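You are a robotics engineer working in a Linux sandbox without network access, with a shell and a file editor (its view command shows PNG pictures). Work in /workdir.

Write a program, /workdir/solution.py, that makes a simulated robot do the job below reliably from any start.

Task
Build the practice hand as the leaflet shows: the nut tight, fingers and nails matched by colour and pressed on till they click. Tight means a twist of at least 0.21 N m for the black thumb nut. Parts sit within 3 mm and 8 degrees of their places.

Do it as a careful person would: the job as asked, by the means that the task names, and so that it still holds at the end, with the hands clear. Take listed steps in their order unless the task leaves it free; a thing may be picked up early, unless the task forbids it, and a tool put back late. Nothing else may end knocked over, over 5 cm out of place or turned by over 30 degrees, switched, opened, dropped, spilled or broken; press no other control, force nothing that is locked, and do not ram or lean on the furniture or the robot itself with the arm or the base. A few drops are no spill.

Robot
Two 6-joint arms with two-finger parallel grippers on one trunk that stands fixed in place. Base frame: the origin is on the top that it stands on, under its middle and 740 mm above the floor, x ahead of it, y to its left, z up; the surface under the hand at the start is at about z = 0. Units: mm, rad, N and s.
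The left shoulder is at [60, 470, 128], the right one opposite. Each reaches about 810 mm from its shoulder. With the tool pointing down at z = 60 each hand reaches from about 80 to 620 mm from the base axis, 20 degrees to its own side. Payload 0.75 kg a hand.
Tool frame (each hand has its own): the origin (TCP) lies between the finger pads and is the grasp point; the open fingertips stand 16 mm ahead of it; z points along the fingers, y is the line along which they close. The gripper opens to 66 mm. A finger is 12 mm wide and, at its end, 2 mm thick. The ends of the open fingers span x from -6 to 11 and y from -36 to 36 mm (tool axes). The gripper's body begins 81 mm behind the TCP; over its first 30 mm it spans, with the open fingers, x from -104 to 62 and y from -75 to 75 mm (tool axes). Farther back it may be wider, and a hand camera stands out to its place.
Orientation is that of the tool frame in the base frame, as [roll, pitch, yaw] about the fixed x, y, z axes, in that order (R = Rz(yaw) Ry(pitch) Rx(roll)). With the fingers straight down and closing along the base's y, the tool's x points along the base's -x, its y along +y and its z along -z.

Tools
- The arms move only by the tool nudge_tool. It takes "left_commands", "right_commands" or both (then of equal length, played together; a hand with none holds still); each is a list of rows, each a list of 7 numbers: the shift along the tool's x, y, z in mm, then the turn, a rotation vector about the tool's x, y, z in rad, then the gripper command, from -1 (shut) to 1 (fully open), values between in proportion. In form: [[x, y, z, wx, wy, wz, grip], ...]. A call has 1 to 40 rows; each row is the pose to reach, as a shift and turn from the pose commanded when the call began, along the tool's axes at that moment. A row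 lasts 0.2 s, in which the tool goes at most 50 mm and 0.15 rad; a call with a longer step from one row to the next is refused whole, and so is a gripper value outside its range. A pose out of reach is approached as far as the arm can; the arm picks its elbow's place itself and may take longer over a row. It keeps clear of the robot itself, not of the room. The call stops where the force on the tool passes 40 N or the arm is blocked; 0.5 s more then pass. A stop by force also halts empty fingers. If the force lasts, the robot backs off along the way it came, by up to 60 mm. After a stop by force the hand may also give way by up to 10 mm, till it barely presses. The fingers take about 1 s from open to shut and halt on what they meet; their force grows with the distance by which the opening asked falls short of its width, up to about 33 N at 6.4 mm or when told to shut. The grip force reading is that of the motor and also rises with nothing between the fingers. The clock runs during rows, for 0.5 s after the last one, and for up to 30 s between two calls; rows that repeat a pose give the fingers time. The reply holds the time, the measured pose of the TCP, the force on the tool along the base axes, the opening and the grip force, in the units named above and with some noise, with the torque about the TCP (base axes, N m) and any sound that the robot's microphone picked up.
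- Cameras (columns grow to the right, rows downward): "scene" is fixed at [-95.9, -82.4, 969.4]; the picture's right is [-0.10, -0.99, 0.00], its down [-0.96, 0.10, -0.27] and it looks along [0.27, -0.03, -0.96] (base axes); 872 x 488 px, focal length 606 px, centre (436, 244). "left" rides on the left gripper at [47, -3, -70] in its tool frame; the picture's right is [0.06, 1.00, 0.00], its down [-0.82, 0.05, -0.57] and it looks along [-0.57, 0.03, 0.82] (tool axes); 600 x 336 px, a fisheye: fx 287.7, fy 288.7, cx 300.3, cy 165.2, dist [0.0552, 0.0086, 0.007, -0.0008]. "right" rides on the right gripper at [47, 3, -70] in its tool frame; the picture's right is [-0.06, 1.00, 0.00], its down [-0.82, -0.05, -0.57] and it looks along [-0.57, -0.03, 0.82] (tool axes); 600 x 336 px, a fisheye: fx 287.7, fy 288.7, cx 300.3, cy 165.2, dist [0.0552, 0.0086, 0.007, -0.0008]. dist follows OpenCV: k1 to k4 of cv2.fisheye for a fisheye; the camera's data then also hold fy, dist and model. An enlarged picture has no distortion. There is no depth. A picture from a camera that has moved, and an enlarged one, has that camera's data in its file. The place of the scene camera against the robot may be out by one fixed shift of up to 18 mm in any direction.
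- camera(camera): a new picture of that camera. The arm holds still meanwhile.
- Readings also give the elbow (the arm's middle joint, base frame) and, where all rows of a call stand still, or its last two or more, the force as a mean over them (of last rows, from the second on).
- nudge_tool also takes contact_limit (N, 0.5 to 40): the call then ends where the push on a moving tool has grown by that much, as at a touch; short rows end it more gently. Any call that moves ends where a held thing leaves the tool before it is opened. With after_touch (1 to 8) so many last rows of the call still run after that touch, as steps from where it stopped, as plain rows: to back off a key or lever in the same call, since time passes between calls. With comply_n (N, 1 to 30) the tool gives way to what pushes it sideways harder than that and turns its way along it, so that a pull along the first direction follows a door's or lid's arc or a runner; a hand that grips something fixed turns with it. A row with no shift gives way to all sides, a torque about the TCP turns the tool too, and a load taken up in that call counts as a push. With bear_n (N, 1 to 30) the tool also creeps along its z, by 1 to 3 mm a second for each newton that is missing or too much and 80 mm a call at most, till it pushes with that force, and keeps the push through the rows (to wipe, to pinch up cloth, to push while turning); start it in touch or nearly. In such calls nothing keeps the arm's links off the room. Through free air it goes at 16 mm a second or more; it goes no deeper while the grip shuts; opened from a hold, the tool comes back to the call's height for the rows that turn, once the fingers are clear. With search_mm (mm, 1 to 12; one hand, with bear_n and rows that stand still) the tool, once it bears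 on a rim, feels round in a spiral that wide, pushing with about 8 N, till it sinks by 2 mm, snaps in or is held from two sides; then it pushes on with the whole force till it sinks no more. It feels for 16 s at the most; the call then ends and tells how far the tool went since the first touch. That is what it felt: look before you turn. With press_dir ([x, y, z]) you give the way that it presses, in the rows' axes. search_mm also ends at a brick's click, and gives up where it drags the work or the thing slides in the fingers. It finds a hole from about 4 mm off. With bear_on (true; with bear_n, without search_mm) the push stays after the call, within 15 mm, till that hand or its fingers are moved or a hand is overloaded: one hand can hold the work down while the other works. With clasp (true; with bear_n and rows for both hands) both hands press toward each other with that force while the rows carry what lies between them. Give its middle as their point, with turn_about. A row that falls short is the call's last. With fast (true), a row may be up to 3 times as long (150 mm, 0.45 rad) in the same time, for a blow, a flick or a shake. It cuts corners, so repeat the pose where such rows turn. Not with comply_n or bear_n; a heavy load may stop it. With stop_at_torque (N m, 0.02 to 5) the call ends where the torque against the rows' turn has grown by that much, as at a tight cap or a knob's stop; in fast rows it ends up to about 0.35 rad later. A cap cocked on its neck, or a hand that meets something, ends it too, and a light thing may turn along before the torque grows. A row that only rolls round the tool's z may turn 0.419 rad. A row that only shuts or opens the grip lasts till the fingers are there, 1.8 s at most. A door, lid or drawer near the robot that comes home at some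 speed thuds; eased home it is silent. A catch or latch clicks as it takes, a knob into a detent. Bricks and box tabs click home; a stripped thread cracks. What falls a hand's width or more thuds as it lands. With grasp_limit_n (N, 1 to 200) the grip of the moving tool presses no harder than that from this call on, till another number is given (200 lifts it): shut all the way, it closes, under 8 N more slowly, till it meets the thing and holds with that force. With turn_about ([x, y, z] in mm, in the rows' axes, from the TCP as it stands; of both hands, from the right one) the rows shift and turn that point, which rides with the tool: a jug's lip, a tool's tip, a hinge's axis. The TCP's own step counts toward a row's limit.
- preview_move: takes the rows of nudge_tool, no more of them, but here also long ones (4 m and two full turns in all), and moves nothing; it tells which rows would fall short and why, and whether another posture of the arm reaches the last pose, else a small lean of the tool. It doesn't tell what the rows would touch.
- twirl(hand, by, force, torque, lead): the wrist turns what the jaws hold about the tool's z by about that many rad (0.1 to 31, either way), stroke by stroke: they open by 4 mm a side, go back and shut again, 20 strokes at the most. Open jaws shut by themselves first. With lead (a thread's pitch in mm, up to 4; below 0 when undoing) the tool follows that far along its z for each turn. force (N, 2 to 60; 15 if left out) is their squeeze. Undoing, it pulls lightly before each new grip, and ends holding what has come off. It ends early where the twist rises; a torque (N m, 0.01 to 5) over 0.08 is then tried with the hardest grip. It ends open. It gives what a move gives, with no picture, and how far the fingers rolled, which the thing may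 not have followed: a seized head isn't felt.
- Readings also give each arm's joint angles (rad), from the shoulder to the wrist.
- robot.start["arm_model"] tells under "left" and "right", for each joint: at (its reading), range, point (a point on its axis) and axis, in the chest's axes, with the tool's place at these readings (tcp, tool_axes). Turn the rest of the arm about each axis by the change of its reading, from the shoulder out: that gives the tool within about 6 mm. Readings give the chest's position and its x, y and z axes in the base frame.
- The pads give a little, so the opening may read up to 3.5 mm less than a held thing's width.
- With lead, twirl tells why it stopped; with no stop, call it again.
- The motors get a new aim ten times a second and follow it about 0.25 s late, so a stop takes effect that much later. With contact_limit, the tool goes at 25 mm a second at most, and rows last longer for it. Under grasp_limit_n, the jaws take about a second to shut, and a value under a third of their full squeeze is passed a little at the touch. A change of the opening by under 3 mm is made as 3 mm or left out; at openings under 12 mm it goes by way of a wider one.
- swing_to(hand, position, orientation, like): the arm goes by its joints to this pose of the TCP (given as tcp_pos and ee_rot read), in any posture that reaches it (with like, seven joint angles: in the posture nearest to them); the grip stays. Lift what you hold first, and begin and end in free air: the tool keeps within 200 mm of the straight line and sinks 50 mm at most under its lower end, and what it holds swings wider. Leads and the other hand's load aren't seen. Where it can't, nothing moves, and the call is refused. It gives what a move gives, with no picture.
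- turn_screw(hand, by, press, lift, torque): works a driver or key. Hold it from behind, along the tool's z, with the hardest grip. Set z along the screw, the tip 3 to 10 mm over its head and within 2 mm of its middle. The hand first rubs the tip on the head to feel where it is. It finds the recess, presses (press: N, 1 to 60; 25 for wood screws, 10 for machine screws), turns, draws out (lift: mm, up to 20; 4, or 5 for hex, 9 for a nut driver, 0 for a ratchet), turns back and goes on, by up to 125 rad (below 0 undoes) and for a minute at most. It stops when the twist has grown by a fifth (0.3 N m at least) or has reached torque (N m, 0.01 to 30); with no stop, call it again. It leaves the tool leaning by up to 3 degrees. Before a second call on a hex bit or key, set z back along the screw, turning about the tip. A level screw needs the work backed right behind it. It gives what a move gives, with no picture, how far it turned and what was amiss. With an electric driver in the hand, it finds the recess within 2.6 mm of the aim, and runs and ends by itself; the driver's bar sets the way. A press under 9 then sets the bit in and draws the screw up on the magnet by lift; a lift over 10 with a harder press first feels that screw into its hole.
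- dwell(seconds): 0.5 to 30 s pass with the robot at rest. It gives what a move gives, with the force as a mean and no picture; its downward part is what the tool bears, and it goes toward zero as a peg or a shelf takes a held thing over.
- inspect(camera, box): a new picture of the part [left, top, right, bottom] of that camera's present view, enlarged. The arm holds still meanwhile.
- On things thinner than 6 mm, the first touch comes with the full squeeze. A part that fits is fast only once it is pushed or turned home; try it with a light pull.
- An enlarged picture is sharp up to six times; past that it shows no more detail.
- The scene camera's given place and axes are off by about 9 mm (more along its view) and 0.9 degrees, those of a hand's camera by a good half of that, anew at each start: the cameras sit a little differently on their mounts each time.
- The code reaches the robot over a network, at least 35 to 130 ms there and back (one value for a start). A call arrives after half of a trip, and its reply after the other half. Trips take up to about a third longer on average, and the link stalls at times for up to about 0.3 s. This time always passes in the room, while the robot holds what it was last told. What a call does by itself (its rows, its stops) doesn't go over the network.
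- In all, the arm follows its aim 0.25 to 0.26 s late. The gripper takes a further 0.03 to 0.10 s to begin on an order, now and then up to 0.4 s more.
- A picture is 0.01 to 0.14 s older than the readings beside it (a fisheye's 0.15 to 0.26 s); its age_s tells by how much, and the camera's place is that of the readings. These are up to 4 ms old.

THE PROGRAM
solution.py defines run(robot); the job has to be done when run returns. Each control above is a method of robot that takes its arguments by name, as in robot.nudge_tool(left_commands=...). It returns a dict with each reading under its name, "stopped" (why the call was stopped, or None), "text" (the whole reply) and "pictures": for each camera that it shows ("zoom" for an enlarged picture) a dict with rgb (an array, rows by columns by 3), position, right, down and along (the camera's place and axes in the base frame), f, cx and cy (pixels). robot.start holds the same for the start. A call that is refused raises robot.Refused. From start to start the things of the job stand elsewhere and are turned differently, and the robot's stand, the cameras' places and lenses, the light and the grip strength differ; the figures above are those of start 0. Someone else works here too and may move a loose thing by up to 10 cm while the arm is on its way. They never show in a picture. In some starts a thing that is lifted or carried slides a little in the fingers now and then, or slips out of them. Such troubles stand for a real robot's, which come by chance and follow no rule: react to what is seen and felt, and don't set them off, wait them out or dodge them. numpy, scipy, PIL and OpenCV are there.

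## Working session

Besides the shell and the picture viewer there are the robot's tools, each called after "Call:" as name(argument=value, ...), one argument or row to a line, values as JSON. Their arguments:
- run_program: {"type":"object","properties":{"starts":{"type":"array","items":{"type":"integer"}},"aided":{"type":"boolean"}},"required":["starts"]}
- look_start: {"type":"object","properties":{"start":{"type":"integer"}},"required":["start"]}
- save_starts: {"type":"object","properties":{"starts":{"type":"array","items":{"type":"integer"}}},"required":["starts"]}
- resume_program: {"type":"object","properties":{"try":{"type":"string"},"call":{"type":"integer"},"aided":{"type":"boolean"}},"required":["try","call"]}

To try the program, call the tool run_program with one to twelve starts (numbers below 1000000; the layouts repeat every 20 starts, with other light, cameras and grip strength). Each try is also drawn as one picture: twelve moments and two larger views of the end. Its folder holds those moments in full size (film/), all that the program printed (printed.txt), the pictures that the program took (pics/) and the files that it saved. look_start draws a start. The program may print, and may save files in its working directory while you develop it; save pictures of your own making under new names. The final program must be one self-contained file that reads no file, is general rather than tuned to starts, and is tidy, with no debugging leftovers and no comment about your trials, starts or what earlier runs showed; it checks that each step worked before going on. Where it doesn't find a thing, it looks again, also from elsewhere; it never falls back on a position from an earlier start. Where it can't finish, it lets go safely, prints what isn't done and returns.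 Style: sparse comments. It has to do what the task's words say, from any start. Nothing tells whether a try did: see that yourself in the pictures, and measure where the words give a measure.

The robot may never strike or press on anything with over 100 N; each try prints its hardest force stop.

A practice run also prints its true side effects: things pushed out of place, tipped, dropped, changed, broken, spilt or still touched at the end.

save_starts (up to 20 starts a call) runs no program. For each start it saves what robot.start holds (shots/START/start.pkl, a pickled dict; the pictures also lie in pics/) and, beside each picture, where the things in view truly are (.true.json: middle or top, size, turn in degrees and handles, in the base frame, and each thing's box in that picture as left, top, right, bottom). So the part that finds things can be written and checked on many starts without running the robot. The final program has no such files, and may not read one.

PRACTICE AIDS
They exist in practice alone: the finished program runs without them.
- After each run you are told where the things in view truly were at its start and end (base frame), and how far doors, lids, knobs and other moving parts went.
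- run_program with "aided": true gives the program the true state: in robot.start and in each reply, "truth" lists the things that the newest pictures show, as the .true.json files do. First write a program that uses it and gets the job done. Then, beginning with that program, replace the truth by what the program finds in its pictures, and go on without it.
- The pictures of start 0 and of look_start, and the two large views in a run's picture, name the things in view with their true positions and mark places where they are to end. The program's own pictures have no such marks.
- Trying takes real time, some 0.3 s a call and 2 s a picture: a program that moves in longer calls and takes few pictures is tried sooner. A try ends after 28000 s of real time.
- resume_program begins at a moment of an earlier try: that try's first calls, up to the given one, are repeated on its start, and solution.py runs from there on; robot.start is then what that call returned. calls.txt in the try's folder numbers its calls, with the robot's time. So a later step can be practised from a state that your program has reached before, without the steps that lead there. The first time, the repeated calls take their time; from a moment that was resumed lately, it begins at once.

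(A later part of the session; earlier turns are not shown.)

```bash
cd /workdir/src; cat job.py
```

```text
# ---------------------------------------------------------------- the job

STATIONS = {"right": ((-90, -70, 170, 50, -15), (-110, -170, 110, 90, 0), (-130, -10, 120, -10, -10),
                      (-20, -50, 125, 100, 0), (-170, -90, 130, 30, 0), (-100, -40, 150, -60, -15)),
            "left": ((-90, 100, 170, -60, -15), (-170, 170, 110, -50, 0), (-30, 170, 120, -120, 0),
                     (-60, 50, 130, 0, 20), (-110, 120, 140, -90, 10), (-120, 70, 150, 0, -15))}
PECKS = np.array([(0, 0), (0, 0), (1, 0), (-1, 0), (0, 1), (0, -1), (0, 0), (2, 0), (-2, 0), (1, 1), (-1, -1), (1, -1), (-1, 1)])
STROKE, TIGHT = 2.9, .21
JAW_POINTS = [(x + k * dx, y + k * dy, 16 - 10 * k) for x, dx in ((-2.7, -3.6), (2.8, 0), (8.4, 1.7))
              for y, dy in ((0, 1), (1.6, 4.5)) for k in (0, .5, 1, 2, 3)] + [(x, 42, -32) for x in (-23, 26)]
BODY_POINTS = [(x, s * y, z) for s in (-1, 1) for x, y, z in
               ((-40, 75, -81), (30, 75, -81), (-104, 25, -81), (-104, 25, -125), (-70, 25, -81), (66, 22, -58), (70, 22, -100))]


def floor_of(part):
    return NAIL_STAND if part in NAILS else WASHER_RAIL if part is WASHER else BOARD_TOP


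def grips(part, raised):
    """Ways to hold a part: the tool's pose in its frame, the turn that it gets on its seat, and a cost.
    At a lean of -25 degrees the camera looks straight down on the fingertips."""
    back, steep = np.pi, -25 * DEG
    if part is BLOCK:
        return [(spun(a) @ down(0, 0, 8, back, lean), a, lean - steep) for a in (0, 180) for lean in (steep, 0)]
    if part is PALM:
        return [(down(9, 0, 6, back, lean), 0, lean - steep) for lean in (steep, 0)]
    if part is WASHER:
        ways = [(down(0, 0, .3, back, steep), 0)] if raised else \
            [(down(x, 0, overhang(a * DEG) - .8, back, a * DEG), -a / 40) for x, a in ((0, -3), (2.5, -10))]
        return [(spun(a) @ grip, -a, cost + raised * abs(a) / 300) for grip, cost in ways for a in range(-180, 180, 30)]
    if part is NUT:
        return [(spun(a) @ down(0, 0, 6.5, 0, steep), b - a, 0) for a in range(15, 360, 30) for b in (120, 150, 180)]
    leans = [(a * DEG, side) for a in (-24, -12, 0, 12, 24) for side in (0, back)]
    if part in FINGERS:
        return [(down(12, 0, 8.5, side, lean), 0, .08 * side + .3 * abs(lean)) for lean, side in leans]
    return [(down(np.interp(lean * np.cos(side), (-.2, 0, .2), (-2, 0, 4)), 0, overhang(lean) - .7, side, lean),
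             0, .08 * (back - side) + .8 * abs(lean)) for lean, side in leans]


class Job:
    """at: where the plate and the loose parts are; built: where the fitted parts are on the plate."""

    def __init__(self, robot):
        self.robot = robot
        self.arms = self.left, self.right = Arm(robot, "left"), Arm(robot, "right")
        self.scene_lens = robot.start["pictures"]["scene"]
        self.scene_cam = camera_pose(self.scene_lens)
        self.at, self.built, self.dropped, self.todo = {}, {PLATE: np.eye(4)}, set(), list(ORDER)

    def build(self):
        for part in list(self.todo):
            try:
                if part.parent in self.built and self.put_on(part) and (part is not NUT or self.screw_down(self.right)):
                    self.todo.remove(part)
            except Trouble as trouble:
                print(f"Left out: {trouble}.")
            if part in self.todo and not part.colour:
                return

    def get_ready(self):
        for _ in range(3):
            seen = self.find_plate()
            self.scene_cam = self.at[PLATE] @ inv(seen) @ self.scene_cam
            if all(self.calibrate(arm) for arm in self.arms):
                return self.survey(ORDER)
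        raise Trouble("the hand cameras could not make out the jaws and the plate")

    def finish(self):
        for arm in self.arms * 2:
            try:
                self.put_back(arm)
                arm.jaws_to(max(arm.width, 36))
                self.park(arm)
            except (Trouble, self.robot.Refused) as trouble:
                print(f"While clearing away: {trouble}.")

    # ------------------------------------------------------------ looking

    def scene(self, *areas):
        c, pictures = self.scene_lens, []
        size = np.array(c["rgb"].shape[1::-1])
        for arm in self.arms:
            self.park(arm)
        for x0, x1, y0, y1 in areas:
            X = apply(inv(self.scene_cam), [[x, y, 15] for x in (x0, x1) for y in (y0, y1)])
            p = np.clip(X[:, :2] / X[:, 2:] * c["f"] + [c["cx"], c["cy"]], 0, size)
            if np.ptp(p, axis=0).min() > 10:
                box = [int(k) for k in (*p.min(0), *p.max(0))]
                pictures.append(Picture(self.robot.inspect(camera="scene", box=box)["pictures"]["zoom"]))
        return View(pictures, self.scene_cam)

    def find_plate(self):
        """Sets the plate where the scene camera's rays meet the board; gives its pose as that camera sees it."""
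        grid = np.mgrid[130:360:8, -160:130:8, -40:41:4].reshape(3, -1).T
        poses = np.array([flat(x, y, 0, a * DEG) @ shift(84.5) for x, y, a in grid])
        for margin in (0, 40, 80):
            found = search_plate(self.scene((40 - margin, 460, -330 - margin, 290 + margin)), poses)
            if found.share("edge") > .4:
                break
        else:
            raise Trouble("the plate was not found")
        x, y = apply(found.T, PLATE.middle)[:2]
        seen = fit([self.scene((x - 135, x + 135, y - 120, y + 120))], self.assembly(), found.T,
                   (20, 20, 20, .7, .7, 5), 3, levelled(found.T, PLATE.middle), PLATE.middle).T
        eye, middle = self.scene_cam[:3, 3], apply(seen, PLATE.middle)
        middle = eye + (middle - eye) * (PLATE.middle[2] - eye[2]) / (middle[2] - eye[2])
        self.at[PLATE] = flat(*middle, yaw_of(seen)) @ shift(*-PLATE.middle)
        return seen

    def calibrate(self, arm):
        """Looks at the plate from several sides to learn where the readings truly put the hand."""
        plate, sightings, mount, misfit = self.at[PLATE], [], None, np.inf
        arm.jaws_to(30)
        for x, y, z, yaw, lean in STATIONS[arm.name]:
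            arm.move(plate @ down(x, y, z, yaw * DEG, lean * DEG))
            if mount is None:
                if not calibrate_camera(arm):
                    continue
                mount = arm.mount
            view = arm.look(around(PLATE, plate, 8 if sightings else 45))
            errors = scatter((4, 4, 4, 1, 1, 1), 500) if sightings else scatter((16, 16, 14, 4, 4, 3), 8000)
            found = search_plate(view, view.cam @ errors @ inv(view.cam) @ plate)
            if PLATE.match(found) > GOOD and found.count() > 100:
                sightings.append((arm.q, plate @ inv(found.T) @ view.cam))
                misfit = calibrate_joints(arm, sightings, mount)
            if len(sightings) == 4:
                break
        self.park(arm)
        return len(sightings) > 2 and misfit < 10

    def survey(self, parts, avoid=()):
        view = self.scene(*[(x, x + 265, y, y + 470) for x in (-30, 205) for y in (-470, -40)])
        for part in parts:
            self.at.pop(part, None)
            self.spot(view, part, (-20, 440, -450, 420), [floor_of(part), BOARD_TOP], avoid, FAIR)

    def spot(self, view, part, area, floors, avoid=(), enough=GOOD):
        """Searches a view for the part, lying at one height after another."""
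        fitted = [(apply(self.at[PLATE] @ T, p.middle), 15) for p, T in self.built.items() if p in FINGERS and part in FINGERS]
        best = None
        for k, floor in enumerate(floors):
            if all(abs(floor - other) > 4 for other in floors[:k]):
                found = search(view, part, area, floor, fitted + list(avoid))
                if found and part.match(found) > enough:
                    best, enough = found, part.match(found)
            if best and (enough > .85 or part not in self.dropped):
                break
        if best:
            self.at[part] = best.T
        return bool(best)

    def look_for(self, arm, part):
        """Looks with the hand's camera where the part is thought to be, from two sides if need be."""
        T, margin = self.at[part], 45 if part in self.dropped else 14
        (x, y, _), r = apply(T, part.middle), part.size + margin
        floors = [T[2, 3], floor_of(part), BOARD_TOP, 0, PLATE_TOP] + [30, 42, 54, 62] * (part in self.dropped)
        over = shift(z=60) @ T @ self.choose_grip(arm, part)[1]
        for stand in (over, over @ shift(-45, 0, -25)):
            self.travel(arm, stand, 110)
            view = arm.look(around(part, T, margin)).behind([(self.assembly(), self.at[PLATE])])
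            if self.spot(view, part, (x - r, x + r, y - r, y + r), floors):
                return True
        return False

    def locate(self, arm, part, avoid):
        """Looks for a part all over the table: from above, then with the hand's camera."""
        self.survey([part], avoid)
        for x, y in ((x, y * arm.side) for y in (290, 170, 50, -60) for x in (150, 300)):
            if part in self.at:
                return
            self.travel(arm, down(x, y, 150, -arm.side * np.pi / 2, -25 * DEG), 150)
            self.spot(arm.look(ball((x, y, 10), 120)), part, (x - 110, x + 110, y - 90, y + 90),
                      [floor_of(part), BOARD_TOP, PLATE_TOP, 54], avoid)
        if part not in self.at:
            raise Trouble(f"the {part.name} was not found")

    def sight(self, arm, spot, size=22, extra=None):
        """Measures the assembly round a spot of it, and the part in the jaws; extra is one more (part, place) on it."""
        for _ in range(3):
            plate = self.at[PLATE]
            near = [(arm.load, arm.tool @ arm.held)] if arm.load else [(extra[0], plate @ extra[1])] if extra else []
            view = arm.look(*[around(p, T, 5) for p, T in near], ball(apply(plate, spot), size), wide=True)
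            if arm.load:
                self.in_hand(arm, view, 1)
                view, near = view.behind([(arm.load.features, arm.tool @ arm.held)]), []
            for sigma, gap in (((2, 2, 1.5, .4, .4, .6), 1.5), ((7, 7, 2, .4, .4, 3), 4)):
                found = refind(view.behind([(p.features, T) for p, T in near]), self.assembly(), plate, sigma, spot, gap=gap)
                if found.share() > FAIR:
                    self.at[PLATE] = found.T
                    return view
            stand = shift(z=25) @ inv(plate) @ arm.tool
            self.find_plate()
            self.travel(arm, self.at[PLATE] @ stand, 130)
        raise Trouble("the hand on the plate was not recognised")

    def in_hand(self, arm, view, sigma):
        for s in (sigma, 4):
            found = refind(view, arm.load.features, arm.tool @ arm.held, np.repeat([s, 2 * s], 3), apply(inv(arm.held), TIP))
            if found.share() > GOOD:
                break
        if found.share() < POOR:
            raise Trouble(f"the {arm.load.name} has shifted in the jaws")
        arm.held = inv(arm.tool) @ found.T

    def check_hold(self, arm):
        part = arm.load
        slid = norm(apply(inv(arm.held), TIP) - apply(arm.grasp, TIP))
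        if tilt_of(arm.grasp @ arm.held) > (22 if part in NAILS else 13) * DEG or slid > 3 + part.size / 18 + 2 * (part in NAILS):
            raise Trouble(f"the {part.name} has shifted in the jaws")

    def things(self, *apart):
        loose = [(p.features, T) for p, T in self.at.items() if p not in self.built and p not in apart]
        return loose + [(p.features, self.at[PLATE] @ T) for p, T in self.built.items() if p not in apart]

    def assembly(self):
        return [f.moved(T) for p, T in self.built.items() for f in p.features]

    # ------------------------------------------------------------ moving

    def other(self, arm):
        return self.left if arm is self.right else self.right

    def park(self, arm):
        rest = down(310, 420 * arm.side, 230)
        if norm(arm.tip - apply(rest, TIP)) > 30:
            self.travel(arm, rest, 130)

    def travel(self, arm, T, height):
        """Up, across with the fingertips at least at height, and down to T."""
        a, b = arm.tip, apply(T, TIP)
        if norm((a - b)[:2]) < 15 and norm(logr(arm.tool[:3, :3].T @ T[:3, :3])) < .25:
            return arm.move(T)
        if a[2] < height - 3:
            arm.lift(height - a[2])
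        arm.resync()
        arm.move(*[shift(z=height - b[2]) @ T] * int(b[2] < height - 3), T)

    def descend(self, arm, T):
        """Down on T in ever smaller steps, so as not to pass it; stops at a touch."""
        arm.settle(shift(z=5) @ T, within=.7)
        free = arm.force[2]
        for _ in range(12):
            height = arm.miss(T)[1]
            if height < .7 or arm.force[2] > free + 6 or not arm.creep(max(.7 * height, 1)):
                break
        arm.rest()

    def room(self, arm, T, width, *apart):
        """Clearance of the gripper at T: 1 is ample, 0 is touching."""
        tips = [(x, s * (width / 2 + y), z) for s in (-1, 1) for x, y, z in JAW_POINTS]
        P = apply(T, np.vstack([tips, BODY_POINTS]))
        x, y, z = apply(arm.shoulder @ inv(arm.base), P).T
        leaflet, pole, bases = (395 + .66 * z - x) / 1.2, np.hypot(x, y), np.hypot(x - 60, np.abs(y) - 470)
        gap = np.min([leaflet, pole - np.where(z < 30, 55, 35), bases - np.where(z < 35, 125, 90)], axis=0)
        gap[len(tips):] = np.minimum(gap[len(tips):], P[len(tips):, 2] - BOARD_TOP)
        for feats, U in self.things(*apart):
            local = apply(inv(U), P)
            for f in feats:
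                if f.solid:
                    gap = np.minimum(gap, (local @ f.planes[:, :3].T + f.planes[:, 3]).max(1))
        return min(gap[:len(tips)].min() / 4, gap[len(tips):].min() / 20, 1)

    # ------------------------------------------------------------ picking up

    def choose_grip(self, arm, part):
        """The way to hold the part with the most reach and room at both ends, as (worth, grip, turn on the seat)."""
        def worth(grip, turn, cost):
            T, goal = self.at[part] @ grip, self.at[PLATE] @ self.home(part, turn) @ grip
            reach = min(arm.margin(T, .22), arm.margin(shift(z=60) @ T, .22), arm.margin(goal),
                        arm.margin(shift(z=max(35, part.rise + 15)) @ goal))
            room = min(self.room(arm, T, part.opening, part), self.room(arm, goal, part.opening, *self.at) + .5)
            return min(reach / .12, room) - cost - .3 * tilt_of(T @ DOWN) - .005 * abs(arm.solve(T)[5] - arm.q[5])
        x, y, z = (inv(self.at[PLATE]) @ self.at[part])[:3, 3]
        on_rail = abs(z - WASHER_RAIL) < 4 and y > 105
        ways = sorted(((worth(*way), *way[:2]) for way in grips(part, on_rail)), key=lambda way: -way[0])
        return next((way for way in ways[:12] if way[0] < -1 or arm.fits(self.at[part] @ way[1])), ways[0])

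    def choose_arm(self, part):
        usual = self.right if part.colour else self.left
        if part not in self.at:
            self.locate(usual, part, ())
        return max(self.arms, key=lambda arm: self.choose_grip(arm, part)[0] + .5 * (arm is usual))

    def pick(self, arm, part):
        """Takes the part up; gives the turn that it is to get on its seat."""
        empty = []
        for _ in range(6):
            if part not in self.at:
                self.locate(arm, part, empty)
            arm.jaws_to(part.opening, 15 if part is WASHER else 200)
            if not self.look_for(arm, part):
                empty = empty[-2:] + [(apply(self.at.pop(part), part.middle), 6)]
                continue
            worth, grip, turn = self.choose_grip(arm, part)
            if worth < -1.5:
                break
            self.travel(arm, shift(z=16) @ self.at[part] @ grip, self.at[part][2, 3] + 60)
            view = arm.look(around(part, self.at[part], 3)).behind([(self.assembly(), self.at[PLATE])])
            found = refind(view, part.features, self.at[part], (1.5, 1.5, 1.5, .4, .4, 1.5), part.middle, part.match)
            if part.match(found) < GOOD:
                continue
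            self.at[part] = found.T
            self.descend(arm, arm.pose_at(arm.solve(found.T @ grip)))
            arm.jaws_to(0)
            if not -4.5 < arm.width - part.width < 2.5:
                self.release(arm, part, part.opening)
                continue
            arm.load, arm.grasp = part, grip
            arm.held = twist(untwist(inv(arm.tool) @ found.T @ grip) * [1, 0, 1, 0, 1, 0]) @ inv(grip)
            arm.lift(25, 10)
            self.in_hand(arm, arm.look(around(part, arm.tool @ arm.held, 4)), 1.5)
            self.check_hold(arm)
            return turn
        raise Trouble(f"the {part.name} could not be picked up")

    def put_back(self, arm):
        """Sets the held part down where it lay, as level as the room there allows."""
        part = arm.load
        if not part:
            return
        for share in (1, .7, .4, 0):
            T = self.at[part] @ arm.grasp @ twist(share * untwist(inv(arm.held @ arm.grasp)))
            T = shift(z=apply(self.at[part], part.hull)[:, 2].min() - apply(T @ arm.held, part.hull)[:, 2].min()) @ T
            if arm.margin(T) > 0 and self.room(arm, T, part.width, part) > .3:
                break
        try:
            self.travel(arm, shift(z=16) @ T, 112)
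            self.descend(arm, T)
        except Trouble as trouble:
            print(f"On the way back: {trouble}.")
        self.dropped.add(part)
        self.release(arm, part)

    def release(self, arm, part, opening=None):
        arm.load = None
        arm.jaws_to(opening or part.width + (4.5 if part.colour else 12))
        arm.lift(28 if part.colour else max(35, STUD_TOP + 20 - arm.tip[2]))

    # ------------------------------------------------------------ putting on

    def home(self, part, turn=0):
        return self.built[part.parent] @ part.home @ spun(turn)

    def put_on(self, part):
        """Fits a part, taking it up anew where it slips or will not go on; tells whether it is fast."""
        for _ in range(6):
            arm = self.choose_arm(part)
            self.park(self.other(arm))
            arm.clicked, home = False, None
            try:
                home = self.home(part, self.pick(arm, part))
                if part.colour:
                    self.measure_parent(arm, part)
                self.insert(arm, part, home)
                arm.rest()
            except Slip as slip:
                print(f"Once more: {slip}.")
            except Trouble as trouble:
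                print(f"Once more: {trouble}.")
                self.put_back(arm)
                continue
            T = arm.tool @ arm.held
            over = home is not None and norm((T - self.at[PLATE] @ home)[:2, 3]) < 4
            self.release(arm, part)
            if over and self.secure(arm, part, home):
                return arm.clicked or not part.colour
            self.dropped.add(part)
            self.at[part] = levelled(T, part.middle) if over else flat(*T[:2, 3], floor_of(part), yaw_of(T))
        raise Trouble(f"the {part.name} could not be fitted")

    def measure_parent(self, arm, part):
        """Measures the peg or slot from beside it, where the held part leaves it in sight."""
        parent = part.parent
        self.travel(arm, self.at[PLATE] @ self.home(part) @ shift(18, 0, 22) @ inv(arm.held), 100)
        view = self.sight(arm, self.home(part)[:3, 3])
        found = refind(view.behind(self.things(parent, part)), parent.features, self.at[PLATE] @ self.built[parent],
                       (.7, .7, .3, .3, .3, .5), part.home[:3, 3])
        if found.share() > FAIR:
            self.built[parent] = inv(self.at[PLATE]) @ found.T

    def insert(self, arm, part, home):
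        """Lines the part up and lowers it; where it catches, it is lifted and tried a little aside."""
        mouth = home[:3, 3] if part.colour else np.array([0, 0, STUD_TOP])
        nose_up = turned(ry(-2 * DEG * (part in NAILS)), (0, 0, -part.rise))
        height, aside = part.rise, 4 * (part in FINGERS) * (self.at[PLATE] @ home)[:2, 0]  # away from the palm's edge
        for peck in PECKS * (.45 if part.colour else .8):
            for clear in (3.5, None) if part.colour else (10, 3.5, None):
                self.check_hold(arm)
                seat = self.at[PLATE] @ home @ shift(*peck) @ nose_up @ inv(arm.held)
                point = apply(arm.held, (0, 0, -part.rise) if part in NAILS else apply(inv(home), (*mouth[:2], home[2, 3])))
                if arm.margin(shift(z=height) @ seat) < -.02:
                    raise Trouble(f"the {part.name} is held askew")
                if clear == 10:
                    self.travel(arm, shift(z=height + clear) @ seat, 112)
                elif clear:
                    arm.settle(shift(*aside / 2, height + clear) @ seat, point, 1, aside)
                if clear:
                    self.sight(arm, mouth)
            if part.colour:
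                if self.plug(arm, seat, point, home, aside):
                    return
            else:
                arm.settle(shift(z=height + 3.5) @ seat, point, .45)
                left = self.lower(arm, seat, point, 4 if part is WASHER else 2)
                if left < 2.2:
                    return
                height = min(arm.miss(seat, point)[1], part.rise)
        raise Trouble(f"the {part.name} would not go on")

    def lower(self, arm, seat, point, until):
        """Down the stud with a light push, wriggling where it catches; gives how far it stays over until."""
        stalls, last, trim, rise = 0, np.inf, np.zeros(2), arm.load.rise
        while True:
            miss = apply(arm.tool, point) - apply(seat, point)
            stalls = stalls + 1 if miss[2] > last - 1.5 else 0
            if miss[2] < until + 2.2 * bool(stalls) or stalls > 4 * (miss[2] < rise - 3) or arm.adrift:
                return miss[2] - until
            trim, last = np.clip(trim - .5 * miss[:2], -3, 3), miss[2]
            T = shift(*trim, miss[2] - (7 if miss[2] > rise - 3 else 14 if stalls else 10)) @ seat
            wriggle = [turned(rz(1.5 * DEG * d[0]), apply(T, point)) @ shift(*d) @ T
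                       for d in ring(0, 0, 0, min(stalls, 3), 6, stalls)] if stalls > 1 else []
            arm.sink(T, *wriggle, T)

    def plug(self, arm, seat, point, home, aside):
        """Sets a finger or nail down gently until it stands true, and works it in; tells whether it is well in."""
        rise, trim = arm.load.rise, np.zeros(2)
        for _ in range(6):
            arm.settle(shift(*trim, rise + 2.8) @ seat, point, .5, aside)
            arm.creep(arm.miss(seat, point)[1] - rise + 2)
            miss = apply(arm.tool, point) - apply(seat, point)
            if norm(miss[:2]) < .6 or miss[2] < rise - 1.8:
                break
            trim = np.clip(trim - .4 * miss[:2], -1, 1)
        for force in (5, 8, 11, 14, 17, 20, 23):
            height = arm.miss(seat, point)[1]
            if height < 3 or force > 12 and height > rise - .6 or arm.clicked or not arm.push(force, .024):
                break
        arm.rest()
        self.sight(arm, home[:3, 3])
        x, y, z = (inv(self.at[PLATE] @ home) @ arm.tool @ arm.held)[:3, 3]
        return arm.clicked or z < rise - (1.4 if np.hypot(x, y) < .6 and force > 20 else 2.2)

    def secure(self, arm, part, home):
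        """Presses a finger or nail until it clicks, and tells whether the part sits in its place."""
        for force, back in ((28, .8), (31, 2), (31, -.5), (34, 1)):
            if not part.colour or arm.clicked:
                break
            off = self.offset(arm, part, home @ shift(z=2))
            if off is None or norm(off[:2]) > 3:
                return False
            arm.clicked = self.press(part, home @ shift(-back * (part in NAILS)), force)
        for _ in range(2):
            off = self.offset(arm, part, home)
            if part.colour or off is not None and norm(off[:2]) < 2.5 and off[2] < 2.8 and norm(off[3:5]) < 6 * DEG:
                self.built[part] = home if off is None else home @ flat(*off[:2], 0, off[5])
                return True
            arm.lift(20)
        return False

    def offset(self, arm, part, place):
        """How the part lies against a place on the plate, or None where it is not seen there."""
        if norm(arm.tip - apply(self.at[PLATE] @ place, part.middle)) > 150:
            self.park(self.other(arm))
            self.travel(arm, self.at[PLATE] @ place @ shift(z=28) @ inv(arm.held), 110)
        view = self.sight(arm, apply(place, part.middle), 70, (part, place))
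        T = self.at[PLATE] @ place
        found = refind(view.behind(self.things(part)), part.features, T, (1, 1, 2, 2, 2, 2), part.middle)
        return untwist(inv(T) @ found.T) if found.share() > FAIR else None

    def press(self, part, place, force):
        """Pushes on the part over its peg with the upright, shut jaws set across it; tells whether it clicked."""
        def worth(way):
            arm, T = way[0], self.at[PLATE] @ way[1]
            reach = min(arm.margin(T), arm.margin(shift(z=35) @ T)) / .12
            return min(reach, self.room(arm, shift(z=10) @ T, 0)) + .1 * (arm is self.right) - .01 * abs(arm.solve(T)[5] - arm.q[5])
        top = PAD_END + (14.5 if part in FINGERS else 6)
        arm, T = max(((arm, place @ down(0, 0, top, a)) for arm in self.arms for a in (-np.pi / 2, np.pi / 2)), key=worth)
        self.park(self.other(arm))
        self.travel(arm, self.at[PLATE] @ shift(z=20) @ T, 100)
        self.sight(arm, place[:3, 3], 40, (part, place))
        T, arm.clicked = self.at[PLATE] @ T, False
        arm.jaws_to(0)
        arm.settle(shift(z=7) @ T, within=.7)
        arm.creep(arm.miss(T)[1])
        for push in np.linspace(7, force, 8):
            if arm.clicked or arm.miss(T)[1] < -4 or not arm.push(push, .015):
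                break
        arm.rest()
        arm.lift(32)
        arm.jaws_to(part.width + 5)
        return arm.clicked

    # ------------------------------------------------------------ the nut

    def screw_down(self, arm):
        """Runs the nut down its thread stroke by stroke; tells whether it came tight."""
        self.park(self.left)
        arm.jaws_to(NUT.opening, 200)
        self.travel(arm, self.at[PLATE] @ NUT.home @ down(0, 0, 30, 200 * DEG), 120)
        self.sight(arm, (0, 0, STUD_TOP), 70)
        friction, twists, stops = [], [], 0
        for _ in range(18):
            self.grip_nut(arm, -TIP[0] - .5)
            if arm.roll(STROKE, .1, PITCH * (STROKE - arm.q[5]) / 2 / np.pi, stop_at_torque=.12):
                friction.append(arm.torque[2])
                continue
            self.grip_nut(arm, -.7)
            stops += 1
            if self.built[NUT][2, 3] < NUT_SEAT + 2.5 or stops > 2:
                twists.append(self.tighten(arm, np.clip(np.median(friction or [.1]), .03, .2)))
                if max(twists) > TIGHT + .07 or len(twists) > 2 and max(twists) > TIGHT + .02:
                    break
        self.release(arm, NUT)
        return max(twists, default=0) > TIGHT

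    def grip_nut(self, arm, offset):
        """Takes the nut across two flats with the wrist wound back."""
        for _ in range(4):
            arm.jaws_to(NUT.opening)
            arm.resync()
            arm.roll(-STROKE, .4)
            nut = self.at[PLATE] @ self.built[NUT]
            found = refind(arm.look(around(NUT, nut, 5)), NUT.features, nut, (2, 2, 1.5, .5, .5, 12), NUT.middle)
            if found.share() < FAIR:
                arm.lift(max(STUD_TOP + 20 - arm.tip[2], 3))
                self.sight(arm, (0, 0, STUD_TOP), 70)
                continue
            nut = levelled(found.T, NUT.middle)
            self.at[PLATE] = shift(*(nut - self.at[PLATE])[:2, 3]) @ self.at[PLATE]
            self.built[NUT] = inv(self.at[PLATE]) @ nut
            turns = [arm.solve(nut @ spun(a) @ down(offset, 0, 7.5)) for a in range(15, 360, 30)]
            T = arm.pose_at(min(turns, key=lambda q: abs(q[5] + STROKE - .17)))
            side, height = arm.miss(T)
            if side > .9 or abs(height) > 2:
                arm.settle(T, within=.6)
                arm.rest()
            else:
                arm.roll(arm.solve(T)[5], .1)
            arm.jaws_to(0)
            if abs(arm.width - NUT.width) < 3.5:
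                return
        raise Trouble("the thumb nut could not be gripped on its stud")

    def tighten(self, arm, friction):
        """Twists on in small steps; gives the most that it held, less the wrist's own friction."""
        twists = [0.]
        while len(twists) < 26 and np.mean(twists[-2:]) < TIGHT + .13:
            arm.play([arm.aim + [0, 0, 0, 0, 0, .025]] * 3)
            twists.append(arm.torque[2] - friction)
        arm.roll(arm.q[5], .1)
        return np.convolve(twists, [.5, .5]).max()


def run(robot):
    job = Job(robot)
    try:
        job.get_ready()
        job.build()
    except Exception as trouble:
        print(f"Stopped: {trouble}.")
    job.finish()
    print(f"Not done: {', '.join(part.name for part in job.todo)}." if job.todo else "The practice hand is built.")
```

```bash
cd /workdir/src; cat dbg.py; cat find.py; cat parts.py
```

```text
import pickle, time, os, traceback
class Rec:
    def __init__(s, robot):
        s.r, s.start, s.Refused, s.log, s.n = robot, robot.start, robot.Refused, [], 0
        s.log.append(('start', {}, {k: v for k, v in robot.start.items() if k != 'pictures'}))
        s.log[0][2]['pictures'] = {k: {a: b for a, b in p.items() if a != 'rgb'} for k, p in robot.start['pictures'].items()}
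        s.pics = 0; REC[:] = [s]
    def __getattr__(s, name):
        def call(**k):
            s.n += 1
            try: r = getattr(s.r, name)(**k)
            except s.Refused as e:
                note('REFUSED', s.n, name, str(e)[:200]); s.log.append((name, k, str(e))); raise
            o = {a: b for a, b in r.items() if a != 'pictures'}
            if r.get('pictures'):
                s.pics += 1
                o['pictures'] = {a: dict({c: d for c, d in p.items() if c != 'rgb'}, n=s.pics) for a, p in r['pictures'].items()}
            s.log.append((name, k, o))
            if r.get('stopped'): note('STOP', s.n, name, r['stopped'][:110])
            odd = [l for l in r['text'].split('\n') if name not in ('inspect', 'camera') and not 'every row' in l and not l.startswith(('t:', 'left_', 'right_', 'chest')) and 'joints allow' not in l and not l.startswith(('stops so far', 'stopped in row'))]
            if odd: note('  #', s.n, name, ' / '.join(odd)[:400])
            return r
        return call
    def save(s): pickle.dump(s.log, open('log.pkl', 'wb'))
REC, T0 = [], time.time()
np.set_printoptions(precision=2, suppress=True, linewidth=200, legacy='1.25')
ALL = [PLATE] + ORDER; BY = {p.name: p for p in ALL}
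def checkpoint(job, tag):
    n = job.robot.n + getattr(job, 'n0', 0)
    st = dict(arms={a.name: {k: v for k, v in vars(a).items() if k not in ('robot', 'lens', 'reply', 'load')} for a in job.arms},
              load={a.name: a.load and a.load.name for a in job.arms}, todo=[p.name for p in job.todo], dropped=[p.name for p in job.dropped],
              scene_cam=job.scene_cam, at={p.name: T for p, T in job.at.items()}, built={p.name: T for p, T in job.built.items()},
              scene_lens=dict(job.scene_lens), lens={a.name: {k: v for k, v in a.lens.items() if k != 'rgb'} for a in job.arms}, n=n)
    st['scene_lens']['rgb'] = st['scene_lens']['rgb'][:, :, :0]
    pickle.dump(st, open(f'st_{tag}.pkl', 'wb')); note(f'== {tag} call {n} cpu {time.process_time():.0f} wall {time.time() - T0:.0f}', *[a.bias for a in job.arms])
def restore(robot, path):
    st = pickle.load(open(path, 'rb'))
    robot.start = dict(robot.start, pictures=dict(st['lens'], scene=st['scene_lens']))
    for a in st['arms']:
        if a + '_tcp_pos' not in robot.start:
            robot.start.update({k: v for k, v in robot.r.dwell(seconds=.5).items() if k != 'pictures'}); robot.n += 1
    job = Job(robot); job.n0 = st['n']; job.scene_cam = st['scene_cam']
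    for a in job.arms: vars(a).update(st['arms'][a.name]); a.load = BY.get(st.get('load', {}).get(a.name))
    job.at = {BY[k]: v for k, v in st['at'].items()}; job.built = {BY[k]: v for k, v in st['built'].items()}
    job.todo = [BY[k] for k in st['todo']] if 'todo' in st else [p for p in ORDER if p not in job.built]
    job.dropped = {BY[k] for k in st.get('dropped', ())}
    return job
VIEWS = [0]
def show(view, things, tag):
    ims = []
    for pic in view.pictures[:3]:
        im = np.ascontiguousarray(np.clip(np.exp(pic.log) - 12, 0, 255).astype(np.uint8))
        for feats, T in things:
            S = sample_edges(view, feats, T, .4); p = pic.project(apply(inv(view.cam) @ T, S[:, :3]))
            for q in p[pic.shows(p, 0)]: cv2.circle(im, (int(q[0] * 16), int(q[1] * 16)), 16, (0, 255, 255), -1, cv2.LINE_AA, 4)
        ims.append(im)
    VIEWS[0] += 1; os.makedirs('ov', exist_ok=True)
    cv2.imwrite(f'ov/{VIEWS[0]:03d}_{tag.replace(" ", "_")}.jpg', np.hstack(ims)[:, :, ::-1], [1, 80]); return VIEWS[0]
def u6(T): return untwist(T) / np.repeat([1, DEG], 3)
def note(*a): print(*a, file=open('notes.txt', 'a'))
_refind, _search = refind, search
def refind(view, feats, T, sigma, pivot=(0, 0, 0), *a, **k):
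    r = _refind(view, feats, T, sigma, pivot, *a, **k)
    name = next((p.name for p in ALL if p.features is feats), 'asm'); n = show(view, [(feats, r.T)], name)
    note(f'  ov{n} {name} {r.share():.2f} d', u6(inv(T @ shift(*pivot)) @ r.T @ shift(*pivot)), ' '.join(f'{x} {r.count(x)}/{(r.names == x).sum()}' for x in dict.fromkeys(r.names)))
    return r
def search(view, part, area, floor, *a, **k):
    r = _search(view, part, area, floor, *a, **k)
    n = show(view, [(part.features, r.T)] if r else [], part.name) if view.pictures[0].size[0] == 600 else '-'
    col = r and part in FINGERS and colour_at(view, apply(r.T, ring(0, 0, 16.8, 2, 8)))
    note(f'  ov{n} search {part.name} floor {floor:.0f}', r and (apply(r.T, part.middle), round(yaw_of(r.T) / DEG, 1), round(tilt_of(r.T) / DEG, 1), round(part.match(r), 2), col))
    return r
def spy(cls, name, after, before=None):
    f = getattr(cls, name) if cls else globals()[name]
    def g(*a, **k):
        n = REC[0].n
        if before: before(*a, **k)
        try: r = f(*a, **k)
        except Exception as e:
            if name in ('pick', 'insert', 'measure_parent', 'get_ready', 'build'): note('EXC', name, repr(e), 'call', REC[0].n, 'tips', [x.tip for x in a[0].arms])
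            if name in ('get_ready', 'build') and not isinstance(e, Trouble): print(traceback.format_exc()[-900:])
            raise
        if after: after(r, REC[0].n - n, *a, **k)
        return r
    setattr(cls, name, g) if cls else globals().update({name: g})
spy(Arm, 'settle', lambda ok, n, s, T, point=TIP, *a, **k: note('  settle', ok, n, np.array(s.miss(T, point)), logr(s.tool[:3, :3] @ T[:3, :3].T) / DEG, (s.slack * 1000).round().astype(int).tolist()))
spy(Arm, 'sink', lambda ok, n, s, *a, **k: note('    sink', s.tip, s.force, s.width))
spy(Job, 'lower', lambda r, n, s, arm, *a: note('  lower', round(r, 1), arm.force))
spy(Job, 'pick', lambda r, n, s, arm, part: note('picked', part.name, 'width', arm.width, 'tip in part', apply(inv(arm.held), TIP), 'tilt', round(tilt_of(DOWN @ arm.held) / DEG, 1), 'camera x', round(inv(arm.held)[0, 0], 2)))
spy(Job, 'descend', lambda r, n, s, arm, T: note('  descend', np.array(arm.miss(T))))
spy(Job, 'offset', lambda r, n, s, arm, part, *a: note('offset', part.name, r is not None and r / np.repeat([1, DEG], 3), 'clicked', arm.clicked))
spy(Job, 'press', lambda r, n, s, part, place, f: note('pressed', part.name, r, 'place', (s.at[PLATE] @ place)[:3, 3]))
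spy(Arm, 'push', lambda ok, n, s, d, *a: note('    push', round(d, 1), s.tip, s.force, s.width))
spy(Job, 'plug', lambda r, n, s, arm, seat, point, home, *a: note('plug', r, u6(inv(s.at[PLATE] @ home) @ arm.tool @ arm.held)))
spy(Job, 'plug', None, lambda s, arm, seat, point, home, *a: CUR.update(seat=seat, point=point, R=(s.at[PLATE] @ home)[:3, :3]))
CUR = {}
spy(Arm, 'creep', lambda ok, n, s, d: CUR and s.load and s.load.colour and note('  touch', CUR['R'].T @ (apply(s.tool, CUR['point']) - apply(CUR['seat'], CUR['point'])), s.force[2]))
spy(Job, 'grip_nut', lambda r, n, s, arm, o: note('  nut', u6(s.built[NUT])[2:5], arm.width, s.at[PLATE][:2, 3]))
spy(Job, 'tighten', lambda r, n, s, arm, f: note('tighten', r, 'friction', f, np.array([l[2]['right_torque'][2] for l in REC[0].log[-n:]])))
spy(Job, 'put_on', None, lambda s, part: checkpoint(s, part.name.replace(' ', '_')))
spy(Job, 'choose_grip', lambda r, n, s, arm, part: r[0] > -3 and note('  grip', arm.name, round(r[0], 2), u6(r[1])[:3], round(tilt_of(r[1] @ DOWN) / DEG), r[2]))
spy(Job, 'screw_down', None, lambda s, arm: checkpoint(s, 'screw'))
spy(Job, 'finish', None, lambda s: checkpoint(s, 'end'))
spy(Job, 'find_plate', lambda r, n, s: note('plate', u6(s.at[PLATE])))
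spy(Job, 'put_back', None, lambda s, arm: arm.load and note('put_back', arm.load.name, u6(arm.grasp @ arm.held)))
spy(None, 'calibrate_joints', lambda r, n, arm, *a: note('  calibrated', arm.name, round(r, 1), arm.offset / DEG, arm.mount[:3, 3]))
for _n in ('insert', 'measure_parent', 'get_ready', 'build'): spy(Job, _n, None)
_run = run
def run(robot):
    robot = Rec(robot)
    try: globals().get('test', _run)(robot)
    finally: robot.save()
# ---------------------------------------------------------------- finding things

GOOD, FAIR, POOR = .6, .48, .35


def outline_probes(view, feats, T, gap, most=90):
    S = sample_edges(view, feats, T, 1.5)
    S = S[np.abs(S[:, 6:9]).sum(1) > 0]
    S = S[np.isfinite(view.colours(apply(T, S[:, :3]))[:, 0])]
    S = S[::len(S) // most + 1]
    out = gap * unit(np.cross(S[:, 3:6], S[:, :3] - (inv(T) @ view.cam)[:3, 3]))
    return np.c_[S[:, :3] - out, S[:, :3] + out, S[:, 6:9], 1 / np.sqrt(S[:, 10])]


def refind(view, feats, T, sigma, pivot=(0, 0, 0), match=Fit.share, gap=1.5):
    """Fits a thing known to be near T; where that matches badly, from other starting poses too."""
    best = fit([view], feats, T, sigma, min(max(sigma[:2]) * 1.3, 3), pivot=pivot)
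    if match(best) < .85:
        rows = outline_probes(view, feats, T, gap)
        if len(rows) > 8:
            poses = T @ scatter(sigma, 3000, pivot)
            for k in best_poses(view, rows, poses, 3, 2 * gap):
                U = polish(view, rows, poses[k], np.multiply(sigma, .3), pivot)
                best = max(best, fit([view], feats, U, sigma, 1.5, T, pivot), key=match)
    return best


def levelled(T, about):
    return pose(rz(yaw_of(T)), apply(T, about) - rz(yaw_of(T)) @ about)


def fit_lying(view, part, T, reach=2.5):
    """Fits a part that lies free; it counts as level unless a tilt explains the picture better."""
    loose = fit([view], part.features, T, (8, 8, 5, 7, 7, 10), reach, pivot=part.middle)
    if tilt_of(loose.T) > 25 * DEG and part.match(loose) > GOOD:
        return loose
    level = fit([view], part.features, levelled(loose.T, part.middle), (8, 8, 3, .4, .4, 10), 2, pivot=part.middle)
    tilted = tilt_of(loose.T) > 3 * DEG and loose.count() > 1.06 * level.count()
    return loose if tilted or part.match(loose) > part.match(level) + .1 else level


def colour_at(view, P):
    rgb = np.exp(view.colours(P)) - 12
    rgb = rgb[np.isfinite(rgb[:, 0])]
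    hue = np.angle((rgb @ np.exp(2j * np.pi / 3 * np.arange(3))).sum())
    return min(HUES, key=lambda c: abs(wrap(HUES[c] * DEG - hue)))


def search(view, part, area, floor, avoid=()):
    """The best match of a part within area (x0, x1, y0, y1) that is not at a place to avoid, or None."""
    yaws = np.arange(0, part.period or 1e-3, min(2.2 / part.size, 10 * DEG))
    tilts = [np.eye(3)]
    if part in FINGERS:
        tilts += [ry(a * DEG) for a in (-21, -11, 11, 21)]
    if part is NUT:
        tilts += [rotv(36 * DEG * d) for d in ring(0, 0, 0, 1, 12)]
    if part in NAILS and floor != NAIL_STAND:
        tilts += [ry(20 * DEG)]
    turns = np.array([rz(a) @ R for a in yaws for R in tilts])
    poses = []
    for point, radius, tone in part.marks:
        for spot in round_spots(view, area, floor + point[2], radius, tone, int(np.clip((area[1] - area[0]) / 16, 3, 14))):
            T = np.tile(np.eye(4), (len(turns), 1, 1))
            T[:, :3, :3], T[:, :3, 3] = turns, spot - turns @ point
            poses.append(T)
    if not poses:
        return None
    poses = np.concatenate(poses)
    middles = poses[:, :2, :3] @ part.middle + poses[:, :2, 3]
    for place, radius in avoid:
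        free = np.linalg.norm(middles - place[:2], axis=1) > radius
        poses, middles = poses[free], middles[free]
    best, best_score = None, 0
    for k in best_poses(view, part.probes, poses, 4, 8) if len(poses) else ():
        T = polish(view, part.probes, poses[k], (1.2, 1.2, 2, 2.5, 2.5, 80 / part.size), part.middle)
        if contrast(view, part.probes, T[None])[0] < .8 * best_score:
            continue
        result = fit_lying(view, part, T)
        score = contrast(view, part.probes, result.T[None])[0]
        if part.match(result) > .45 and score > .2 and score * part.match(result) > best_score \
                and (not part.colour or colour_at(view, apply(result.T, ring(*part.marks[0][0], 2.5, 12))) == part.colour):
            best, best_score = result, score * part.match(result)
    return best


def search_plate(view, poses):
    found = []
    for k in best_poses(view, PLATE.probes, poses, 4, 15):
        T = polish(view, PLATE.probes, poses[k], (5, 5, 5, 1.5, 1.5, 2), PLATE.middle)
        found.append(fit([view], PLATE.features, T, (20, 20, 20, 4, 4, 5), 7, pivot=PLATE.middle))
        if PLATE.match(found[-1]) > .8:
            break
    return max(found, key=PLATE.match)


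def ball(point, radius):
    return np.asarray(point, float) + radius * np.vstack([np.eye(3), -np.eye(3), ring(0, 0, 0, 1, 4, np.pi / 4)])


def around(part, T, margin):
    return (apply(T, part.hull)[:, None] + ball((0, 0, 0), margin)).reshape(-1, 3)


def calibrate_camera(arm):
    """Finds where the hand's camera truly sits, from the outline of the jaws."""
    view = arm.look(apply(arm.tool, np.vstack([ball((0, s * (arm.width / 2 + 3), 8), 20) for s in (-1, 1)])))
    view, feats = View(view.pictures, arm.given_mount), jaws(arm.width)
    rows = outline_probes(view, feats, np.eye(4), 1.)
    grid = np.mgrid[-16:16.1:1, -16:16.1:1, -16:16.1:4].reshape(3, -1).T
    poses = np.array([shift(*d) for d in grid @ arm.given_mount[:3, :3].T])
    best = max((fit([view], feats, poses[k], (10, 10, 10, .3, .3, .3), 1.5, pivot=TIP)
                for k in best_poses(view, rows, poses, 3, 2)), key=Fit.count)
    if min(best.share("jaw-1"), best.share("jaw1")) < .75:
        return False
    arm.mount = inv(best.T) @ arm.given_mount
    return True


def calibrate_joints(arm, sightings, mount):
    """Fits the joints' zero errors and the arm's place to (motor angles, true camera pose) pairs; gives the misfit."""
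    sigma = np.r_[25, 25, 1, np.multiply([.1, .1, 4, .01, 3, 3, 3, 3, 3], DEG), .1, .1, .1, np.full(3, .2 * DEG)]

    def model(x):
        x = x * sigma
        return arm.shoulder @ twist(x[:6]), x[6:12], twist(x[12:]) @ mount

    def misfit(x):
        base, offset, cam = model(x)
        errors = [untwist(cam @ inv(seen) @ base @ forward(q + offset)) for q, seen in sightings]
        return np.r_[np.ravel(errors / np.repeat([.7, .12 * DEG], 3)), x]

    result = least_squares(misfit, np.zeros(18), loss="soft_l1", f_scale=2)
    arm.base, arm.offset, arm.mount = model(result.x)
    return np.abs(result.fun[:-18]).max()


# ---------------------------------------------------------------- the parts (mm, each in its own frame)

DARK, LIGHT, SKIN, NONE = (1 / 3,) * 3, (-1 / 3,) * 3, (-.6, 0, .6), (0, 0, 0)
TONES = {"blue": (.6, 0, -.6), "green": (.5, -.7, .2), "yellow": (0, -.7, .7), "orange": (-.6, 0, .6),
         "pink": (-.5, 1, -.5)}
HUES = dict(zip(TONES, (208, 105, 60, 22, 330)))
PEGS = {c: flat(x, y, 0, a * DEG) for c, (x, y, a) in zip(TONES, (
    (-47.1, 48, 122), (-106.5, 35.35, 156), (-113.25, 12.1, 172), (-113.25, -12.1, 188), (-106.5, -35.35, 204)))}
SLOT_AT = dict(zip(TONES, (38, 54, 63, 57, 40)))
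FINGER_WIDTH = dict(zip(TONES, (18.3, 16.7, 16.7, 16.3, 15.1)))
POSTS = ((-86, 20, 37.7), (-86, -20, 37.7), (-66.7, 79.4, 41.7), (-154.9, 56.9, 41.7), (-174.5, 20.8, 41.7),
         (-168.6, -19.85, 41.7), (-142.1, -51.2, 41.7))
PIN, BOARD_TOP, PLATE_TOP, WASHER_RAIL, NAIL_STAND = -37, 8, 18, 16, 22
STUD_TOP, NUT_SEAT, THREAD, PITCH = 80, 62, 7.5, 1.25


class Part:
    """features: what is fitted; probes, marks: what is searched for; keys: features that must match;
    period: the turn after which it looks the same; width: where it is gripped;
    home: its place in its parent's frame; rise: how far over that it first meets stud, peg or slot."""

    def __init__(self, name, features, probes, marks, keys, period=360, width=0, parent=None, home=None, rise=0, colour=None):
        self.name, self.features, self.probes, self.marks = name, features, np.vstack(probes), marks
        self.keys, self.period, self.width, self.opening = keys, period * DEG, width, min(width + 14, 66)
        self.parent, self.home, self.rise, self.colour = parent, home, rise, colour
        V = np.vstack([f.verts for f in features])
        self.hull = V[ConvexHull(V).vertices]
        self.middle = (V.min(0) + V.max(0)) / 2
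        self.size = np.linalg.norm(V - self.middle, axis=1).max()

    def match(self, result):
        return np.prod([result.share(*key.split()) for key in self.keys]) ** (1 / len(self.keys))


def hole(x, z, r, tone=DARK, blend=0.):
    return Feature("hole", ring(x, 0, z, r), tone, False, 1, blend=blend, bore=r)


def make_plate():
    edge = rect(-84.5, 0, 17.6, 235, 190, 19.8)
    F = [Feature("edge", prism(edge, BOARD_TOP), DARK, step=4, sigma=.15)]
    for x, y, z in POSTS:
        F += [Feature("post", prism(ring(x, y, z - .5, 4.5, 20), 16), DARK, step=2, sigma=.15,
                      keep=lambda P, z=z: (P[:, 2] > 19) & (P[:, 2] < z - 2)),
              Feature("top", ring(x, y, z, 3.5, 20), LIGHT, False, 2, .2)]
    for x, top, dark, r in ((0, STUD_TOP, 52, 3), (PIN, 61, 48, 2.4)):
        F += [Feature("post", prism(ring(x, 0, top - 1, 4, 20), 16), DARK, step=2, sigma=.15,
                      keep=lambda P, z=dark: (P[:, 2] > 19) & (P[:, 2] < z)),
              Feature("stud" if x == 0 else "pin", ring(x, 0, top, r), LIGHT, False, .6)]
    return Part("plate", F, [probes(rect(-84.5, 0, 14, 235, 190, 20), gap, DARK, 36) for gap in (5, 14)], [],
                ["edge", "post top"])


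def make_block():
    pink = TONES["pink"]
    F = [Feature("edge", prism(rect(0, 0, 19.9, 73.8, 45.8), .1), pink, step=2)]
    F += [hole(x, 20, 4.6) for x in (-18.5, 18.5)]
    P = [probes(rect(0, 0, 13, 74, 46), 6, pink, 24, 2)] + [probes(ring(x, 0, 20, 4.6), 2.5, DARK, 6) for x in (-18.5, 18.5)]
    return Part("pink block", F, P, [((18.5, 0, 20), 4.6, DARK), ((0, 0, 16), 29, pink)], ["edge", "hole"],
                180, 46, PLATE, shift(PIN / 2, 0, PLATE_TOP), 62)


def make_palm():
    back = [section(x, w, 0, h, .12, y) for x, y, w, h in
            ((-10, 0, 55, 22), (-55, -2.3, 73.4, 17.5), (-90, -.3, 80.4, 16.9), (-98, 0, 67, 16.8), (-103.3, 0, 23.6, 16.5))]
    wrist = [section(20.7, 35, 3.3, 18.7, .12), section(15.7, 48.3, 0, 22, .12), section(-12, 50.4, 0, 22, .12)]
    F = [hole(0, 22, 4.55), hole(PIN, 22, 4.55),
         Feature("edge", np.vstack(wrist), SKIN, step=2, sigma=.4, keep=lambda P: P[:, 0] > -3),
         Feature("edge", np.vstack(back), SKIN, step=3, sigma=.4,
                 keep=lambda P: (P[:, 0] < -57) | ((P[:, 1] < 0) & (P[:, 0] < -14))),
         Feature("ball", prism(np.array([[-50, 30, 0], [-31, 44, 0], [-8, 25, 0], [-30, 10, 0]]), 18))]
    P = [probes(ring(x, 0, 22, 4.5), 2.5, DARK, 6, 1.5) for x in (0, PIN)]
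    for c, T in PEGS.items():
        peg = np.vstack([rect(0, 0, 10.7, 6.4, 3.5, .2, 2), prism(rect(0, 0, 10.2, 7.4, 4.5, .6, 2), 3.7)])
        F += [Feature("peg", peg, TONES[c], step=.8, keep=lambda P: P[:, 2] > 4.7).moved(T),
              Feature("tab", prism(rect(-.2, 0, 3.7, 24, 12.6, .8, 2), 0), SKIN, sigma=.2, keep=lambda P: P[:, 0] > 0).moved(T)]
        P.append(probes(apply(T, rect(0, 0, 8, 8, 6)), 2.5, TONES[c], 6))
    return Part("palm", F, P, [((x, 0, 22), 4.5, DARK) for x in (0, PIN)], ["hole", "peg"],
                360, 50, PLATE, shift(z=38), 42)


def make_washer():
    F = [Feature("edge", prism(ring(0, 0, 2, 11, 36), 0), NONE, step=1.2, blend=1),
         hole(0, 2, 4.3, NONE, 1)]
    P = [probes(ring(0, 0, 2, 11), 2, LIGHT, 12), probes(ring(0, 0, 2, 4.3), 2, DARK, 8)]
    return Part("washer", F, P, [((0, 0, 2), 11, LIGHT), ((0, 0, 2), 4.3, DARK)], ["edge", "hole"],
                0, 22, PLATE, shift(z=60), 20)


def make_nut():
    F = [Feature("edge", prism(ring(0, 0, 15, 15, 12), 5), np.multiply(DARK, .5), blend=.6),
         Feature("face", ring(0, 0, 15, 15, 12), NONE, False, 2, blend=1),
         hole(0, 15, 4.3, np.multiply(DARK, .5), .8), Feature("hub", prism(ring(0, 0, 5, 8, 12), 0))]
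    P = [probes(ring(0, 0, 10.5, 15.3), 5, DARK, 16, 2), probes(ring(0, 0, 15, 4.3), 2, DARK, 8)]
    return Part("thumb nut", F, P, [((0, 0, 10.5), 15.3, DARK)], ["edge", "hole"],
                30, 29, PLATE, shift(z=NUT_SEAT + THREAD), STUD_TOP - NUT_SEAT - THREAD)


def make_finger(c):
    s, w = SLOT_AT[c], FINGER_WIDTH[c]
    body = [section(x, k * w, z0, z1, .66) for x, k, z0, z1 in
            ((-8.6, .75, 2.1, 14.8), (-6.1, 1, 0, 16.6), (s / 2, 1.02, 0, 16.3), (s - 10, .95, 0, 14.3))]
    tip = [section(s + x, k * w, z0, z1, .66) for x, k, z0, z1 in
           ((-12, .95, 0, 12), (4, .94, 0, 12), (8.5, .83, .7, 11.3), (11.7, .43, 3.5, 9.2))]
    F = [Feature("dot", ring(0, 0, 16.8, 3.95), np.multiply(TONES[c], .7), False, 1, blend=.4),
         Feature("slot", rect(s, 0, 12, 8.58, 4.55), DARK, False, 1, blend=.3),
         Feature("edge", np.vstack(body), SKIN, sigma=.3, keep=lambda P: P[:, 0] < s - 12),
         Feature("edge", np.vstack(tip), SKIN, sigma=.3, keep=lambda P: P[:, 0] > s - 6)]
    P = [probes(ring(0, 0, 16.8, 4), 2, TONES[c], 8), probes(rect(s, 0, 12, 8.4, 4.4), 2, DARK, 8),
         probes(rect(s / 2 + 1.5, 0, 9, s + 21, w + 1, 6), 3.5, SKIN, 16)]
    return Part(c + " finger", F, P, [((0, 0, 16.8), 4, TONES[c]), ((s, 0, 12), 3.2, DARK)], ["dot", "slot"],
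                360, w, PALM, shift(z=4) @ PEGS[c], 6.7, c)


def make_nail(finger):
    c, V, a = finger.colour, [], np.linspace(0, np.pi, 15)
    for x in (0, .15, .5, 1, 1.7, 2.5, 3.7, 5, 6.5, 8, 10, 12, 14, 17, 29.4):
        wide, high = ((1 - (1 - min(x / r, 1)) ** e + 1e-4) ** (1 / e) for r, e in ((17, 2.36), (20, 3.3)))
        y = (8 - .015 * max(x - 13, 0)) * wide * np.sign(np.cos(a)) * np.abs(np.cos(a)) ** .75
        z = 5.6 * high * np.abs(np.sin(a)) ** 1.6
        V.append(np.c_[x - 8.8 + .23 * z * (x > 29), y, z])
    V = np.vstack(V)
    rim = V[ConvexHull(V[:, :2]).vertices] * [1, 1, 0] + [0, 0, 2]
    return Part(c + " nail", [Feature("edge", V, np.multiply(TONES[c], .6), step=1, blend=.5)],
                [probes(rim, gap, TONES[c], 20) for gap in (1.5, 3)], [((6, 0, 3), 12, TONES[c])], ["edge"],
                360, 15.8, finger, shift(SLOT_AT[c], 0, 12), 6, c)


def jaws(width, tone=DARK):
    """The gripper as its own camera sees it, in the tool's frame."""
    tip = [[x, y, 17] for x in (-2.54, 7.63) for y in (0, 1.65)]
    end = [[x, y, -13] for x in (-12.87, 13.51) for y in (2.9, 15.14)]
    wedge = tip + [np.multiply(b, 2) - a for a, b in zip(tip, end)]
    root = [[x, y, z] for x in (-28, 26) for y in (7, 44) for z in (-30, -80)]
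    F = [Feature("rail", prism(rect(-42, 0, -76, 124, 200), -110))]
    for side in (-1, 1):
        a, b, c = ((np.array(V, float) + [0, width / 2 - .1, 0]) * [1, side, 1] for V in (tip + end, wedge, root))
        F += [Feature("jaw%d" % side, a, tone, step=.7, keep=lambda P: P[:, 2] > -8)] if tone else \
            [Feature("jaw", b), Feature("jaw", c)]
    return F


PLATE = make_plate()
BLOCK, PALM, WASHER, NUT = make_block(), make_palm(), make_washer(), make_nut()
FINGERS = [make_finger(c) for c in TONES]
NAILS = [make_nail(f) for f in FINGERS]
ORDER = [BLOCK, PALM, WASHER, NUT] + FINGERS + NAILS
```

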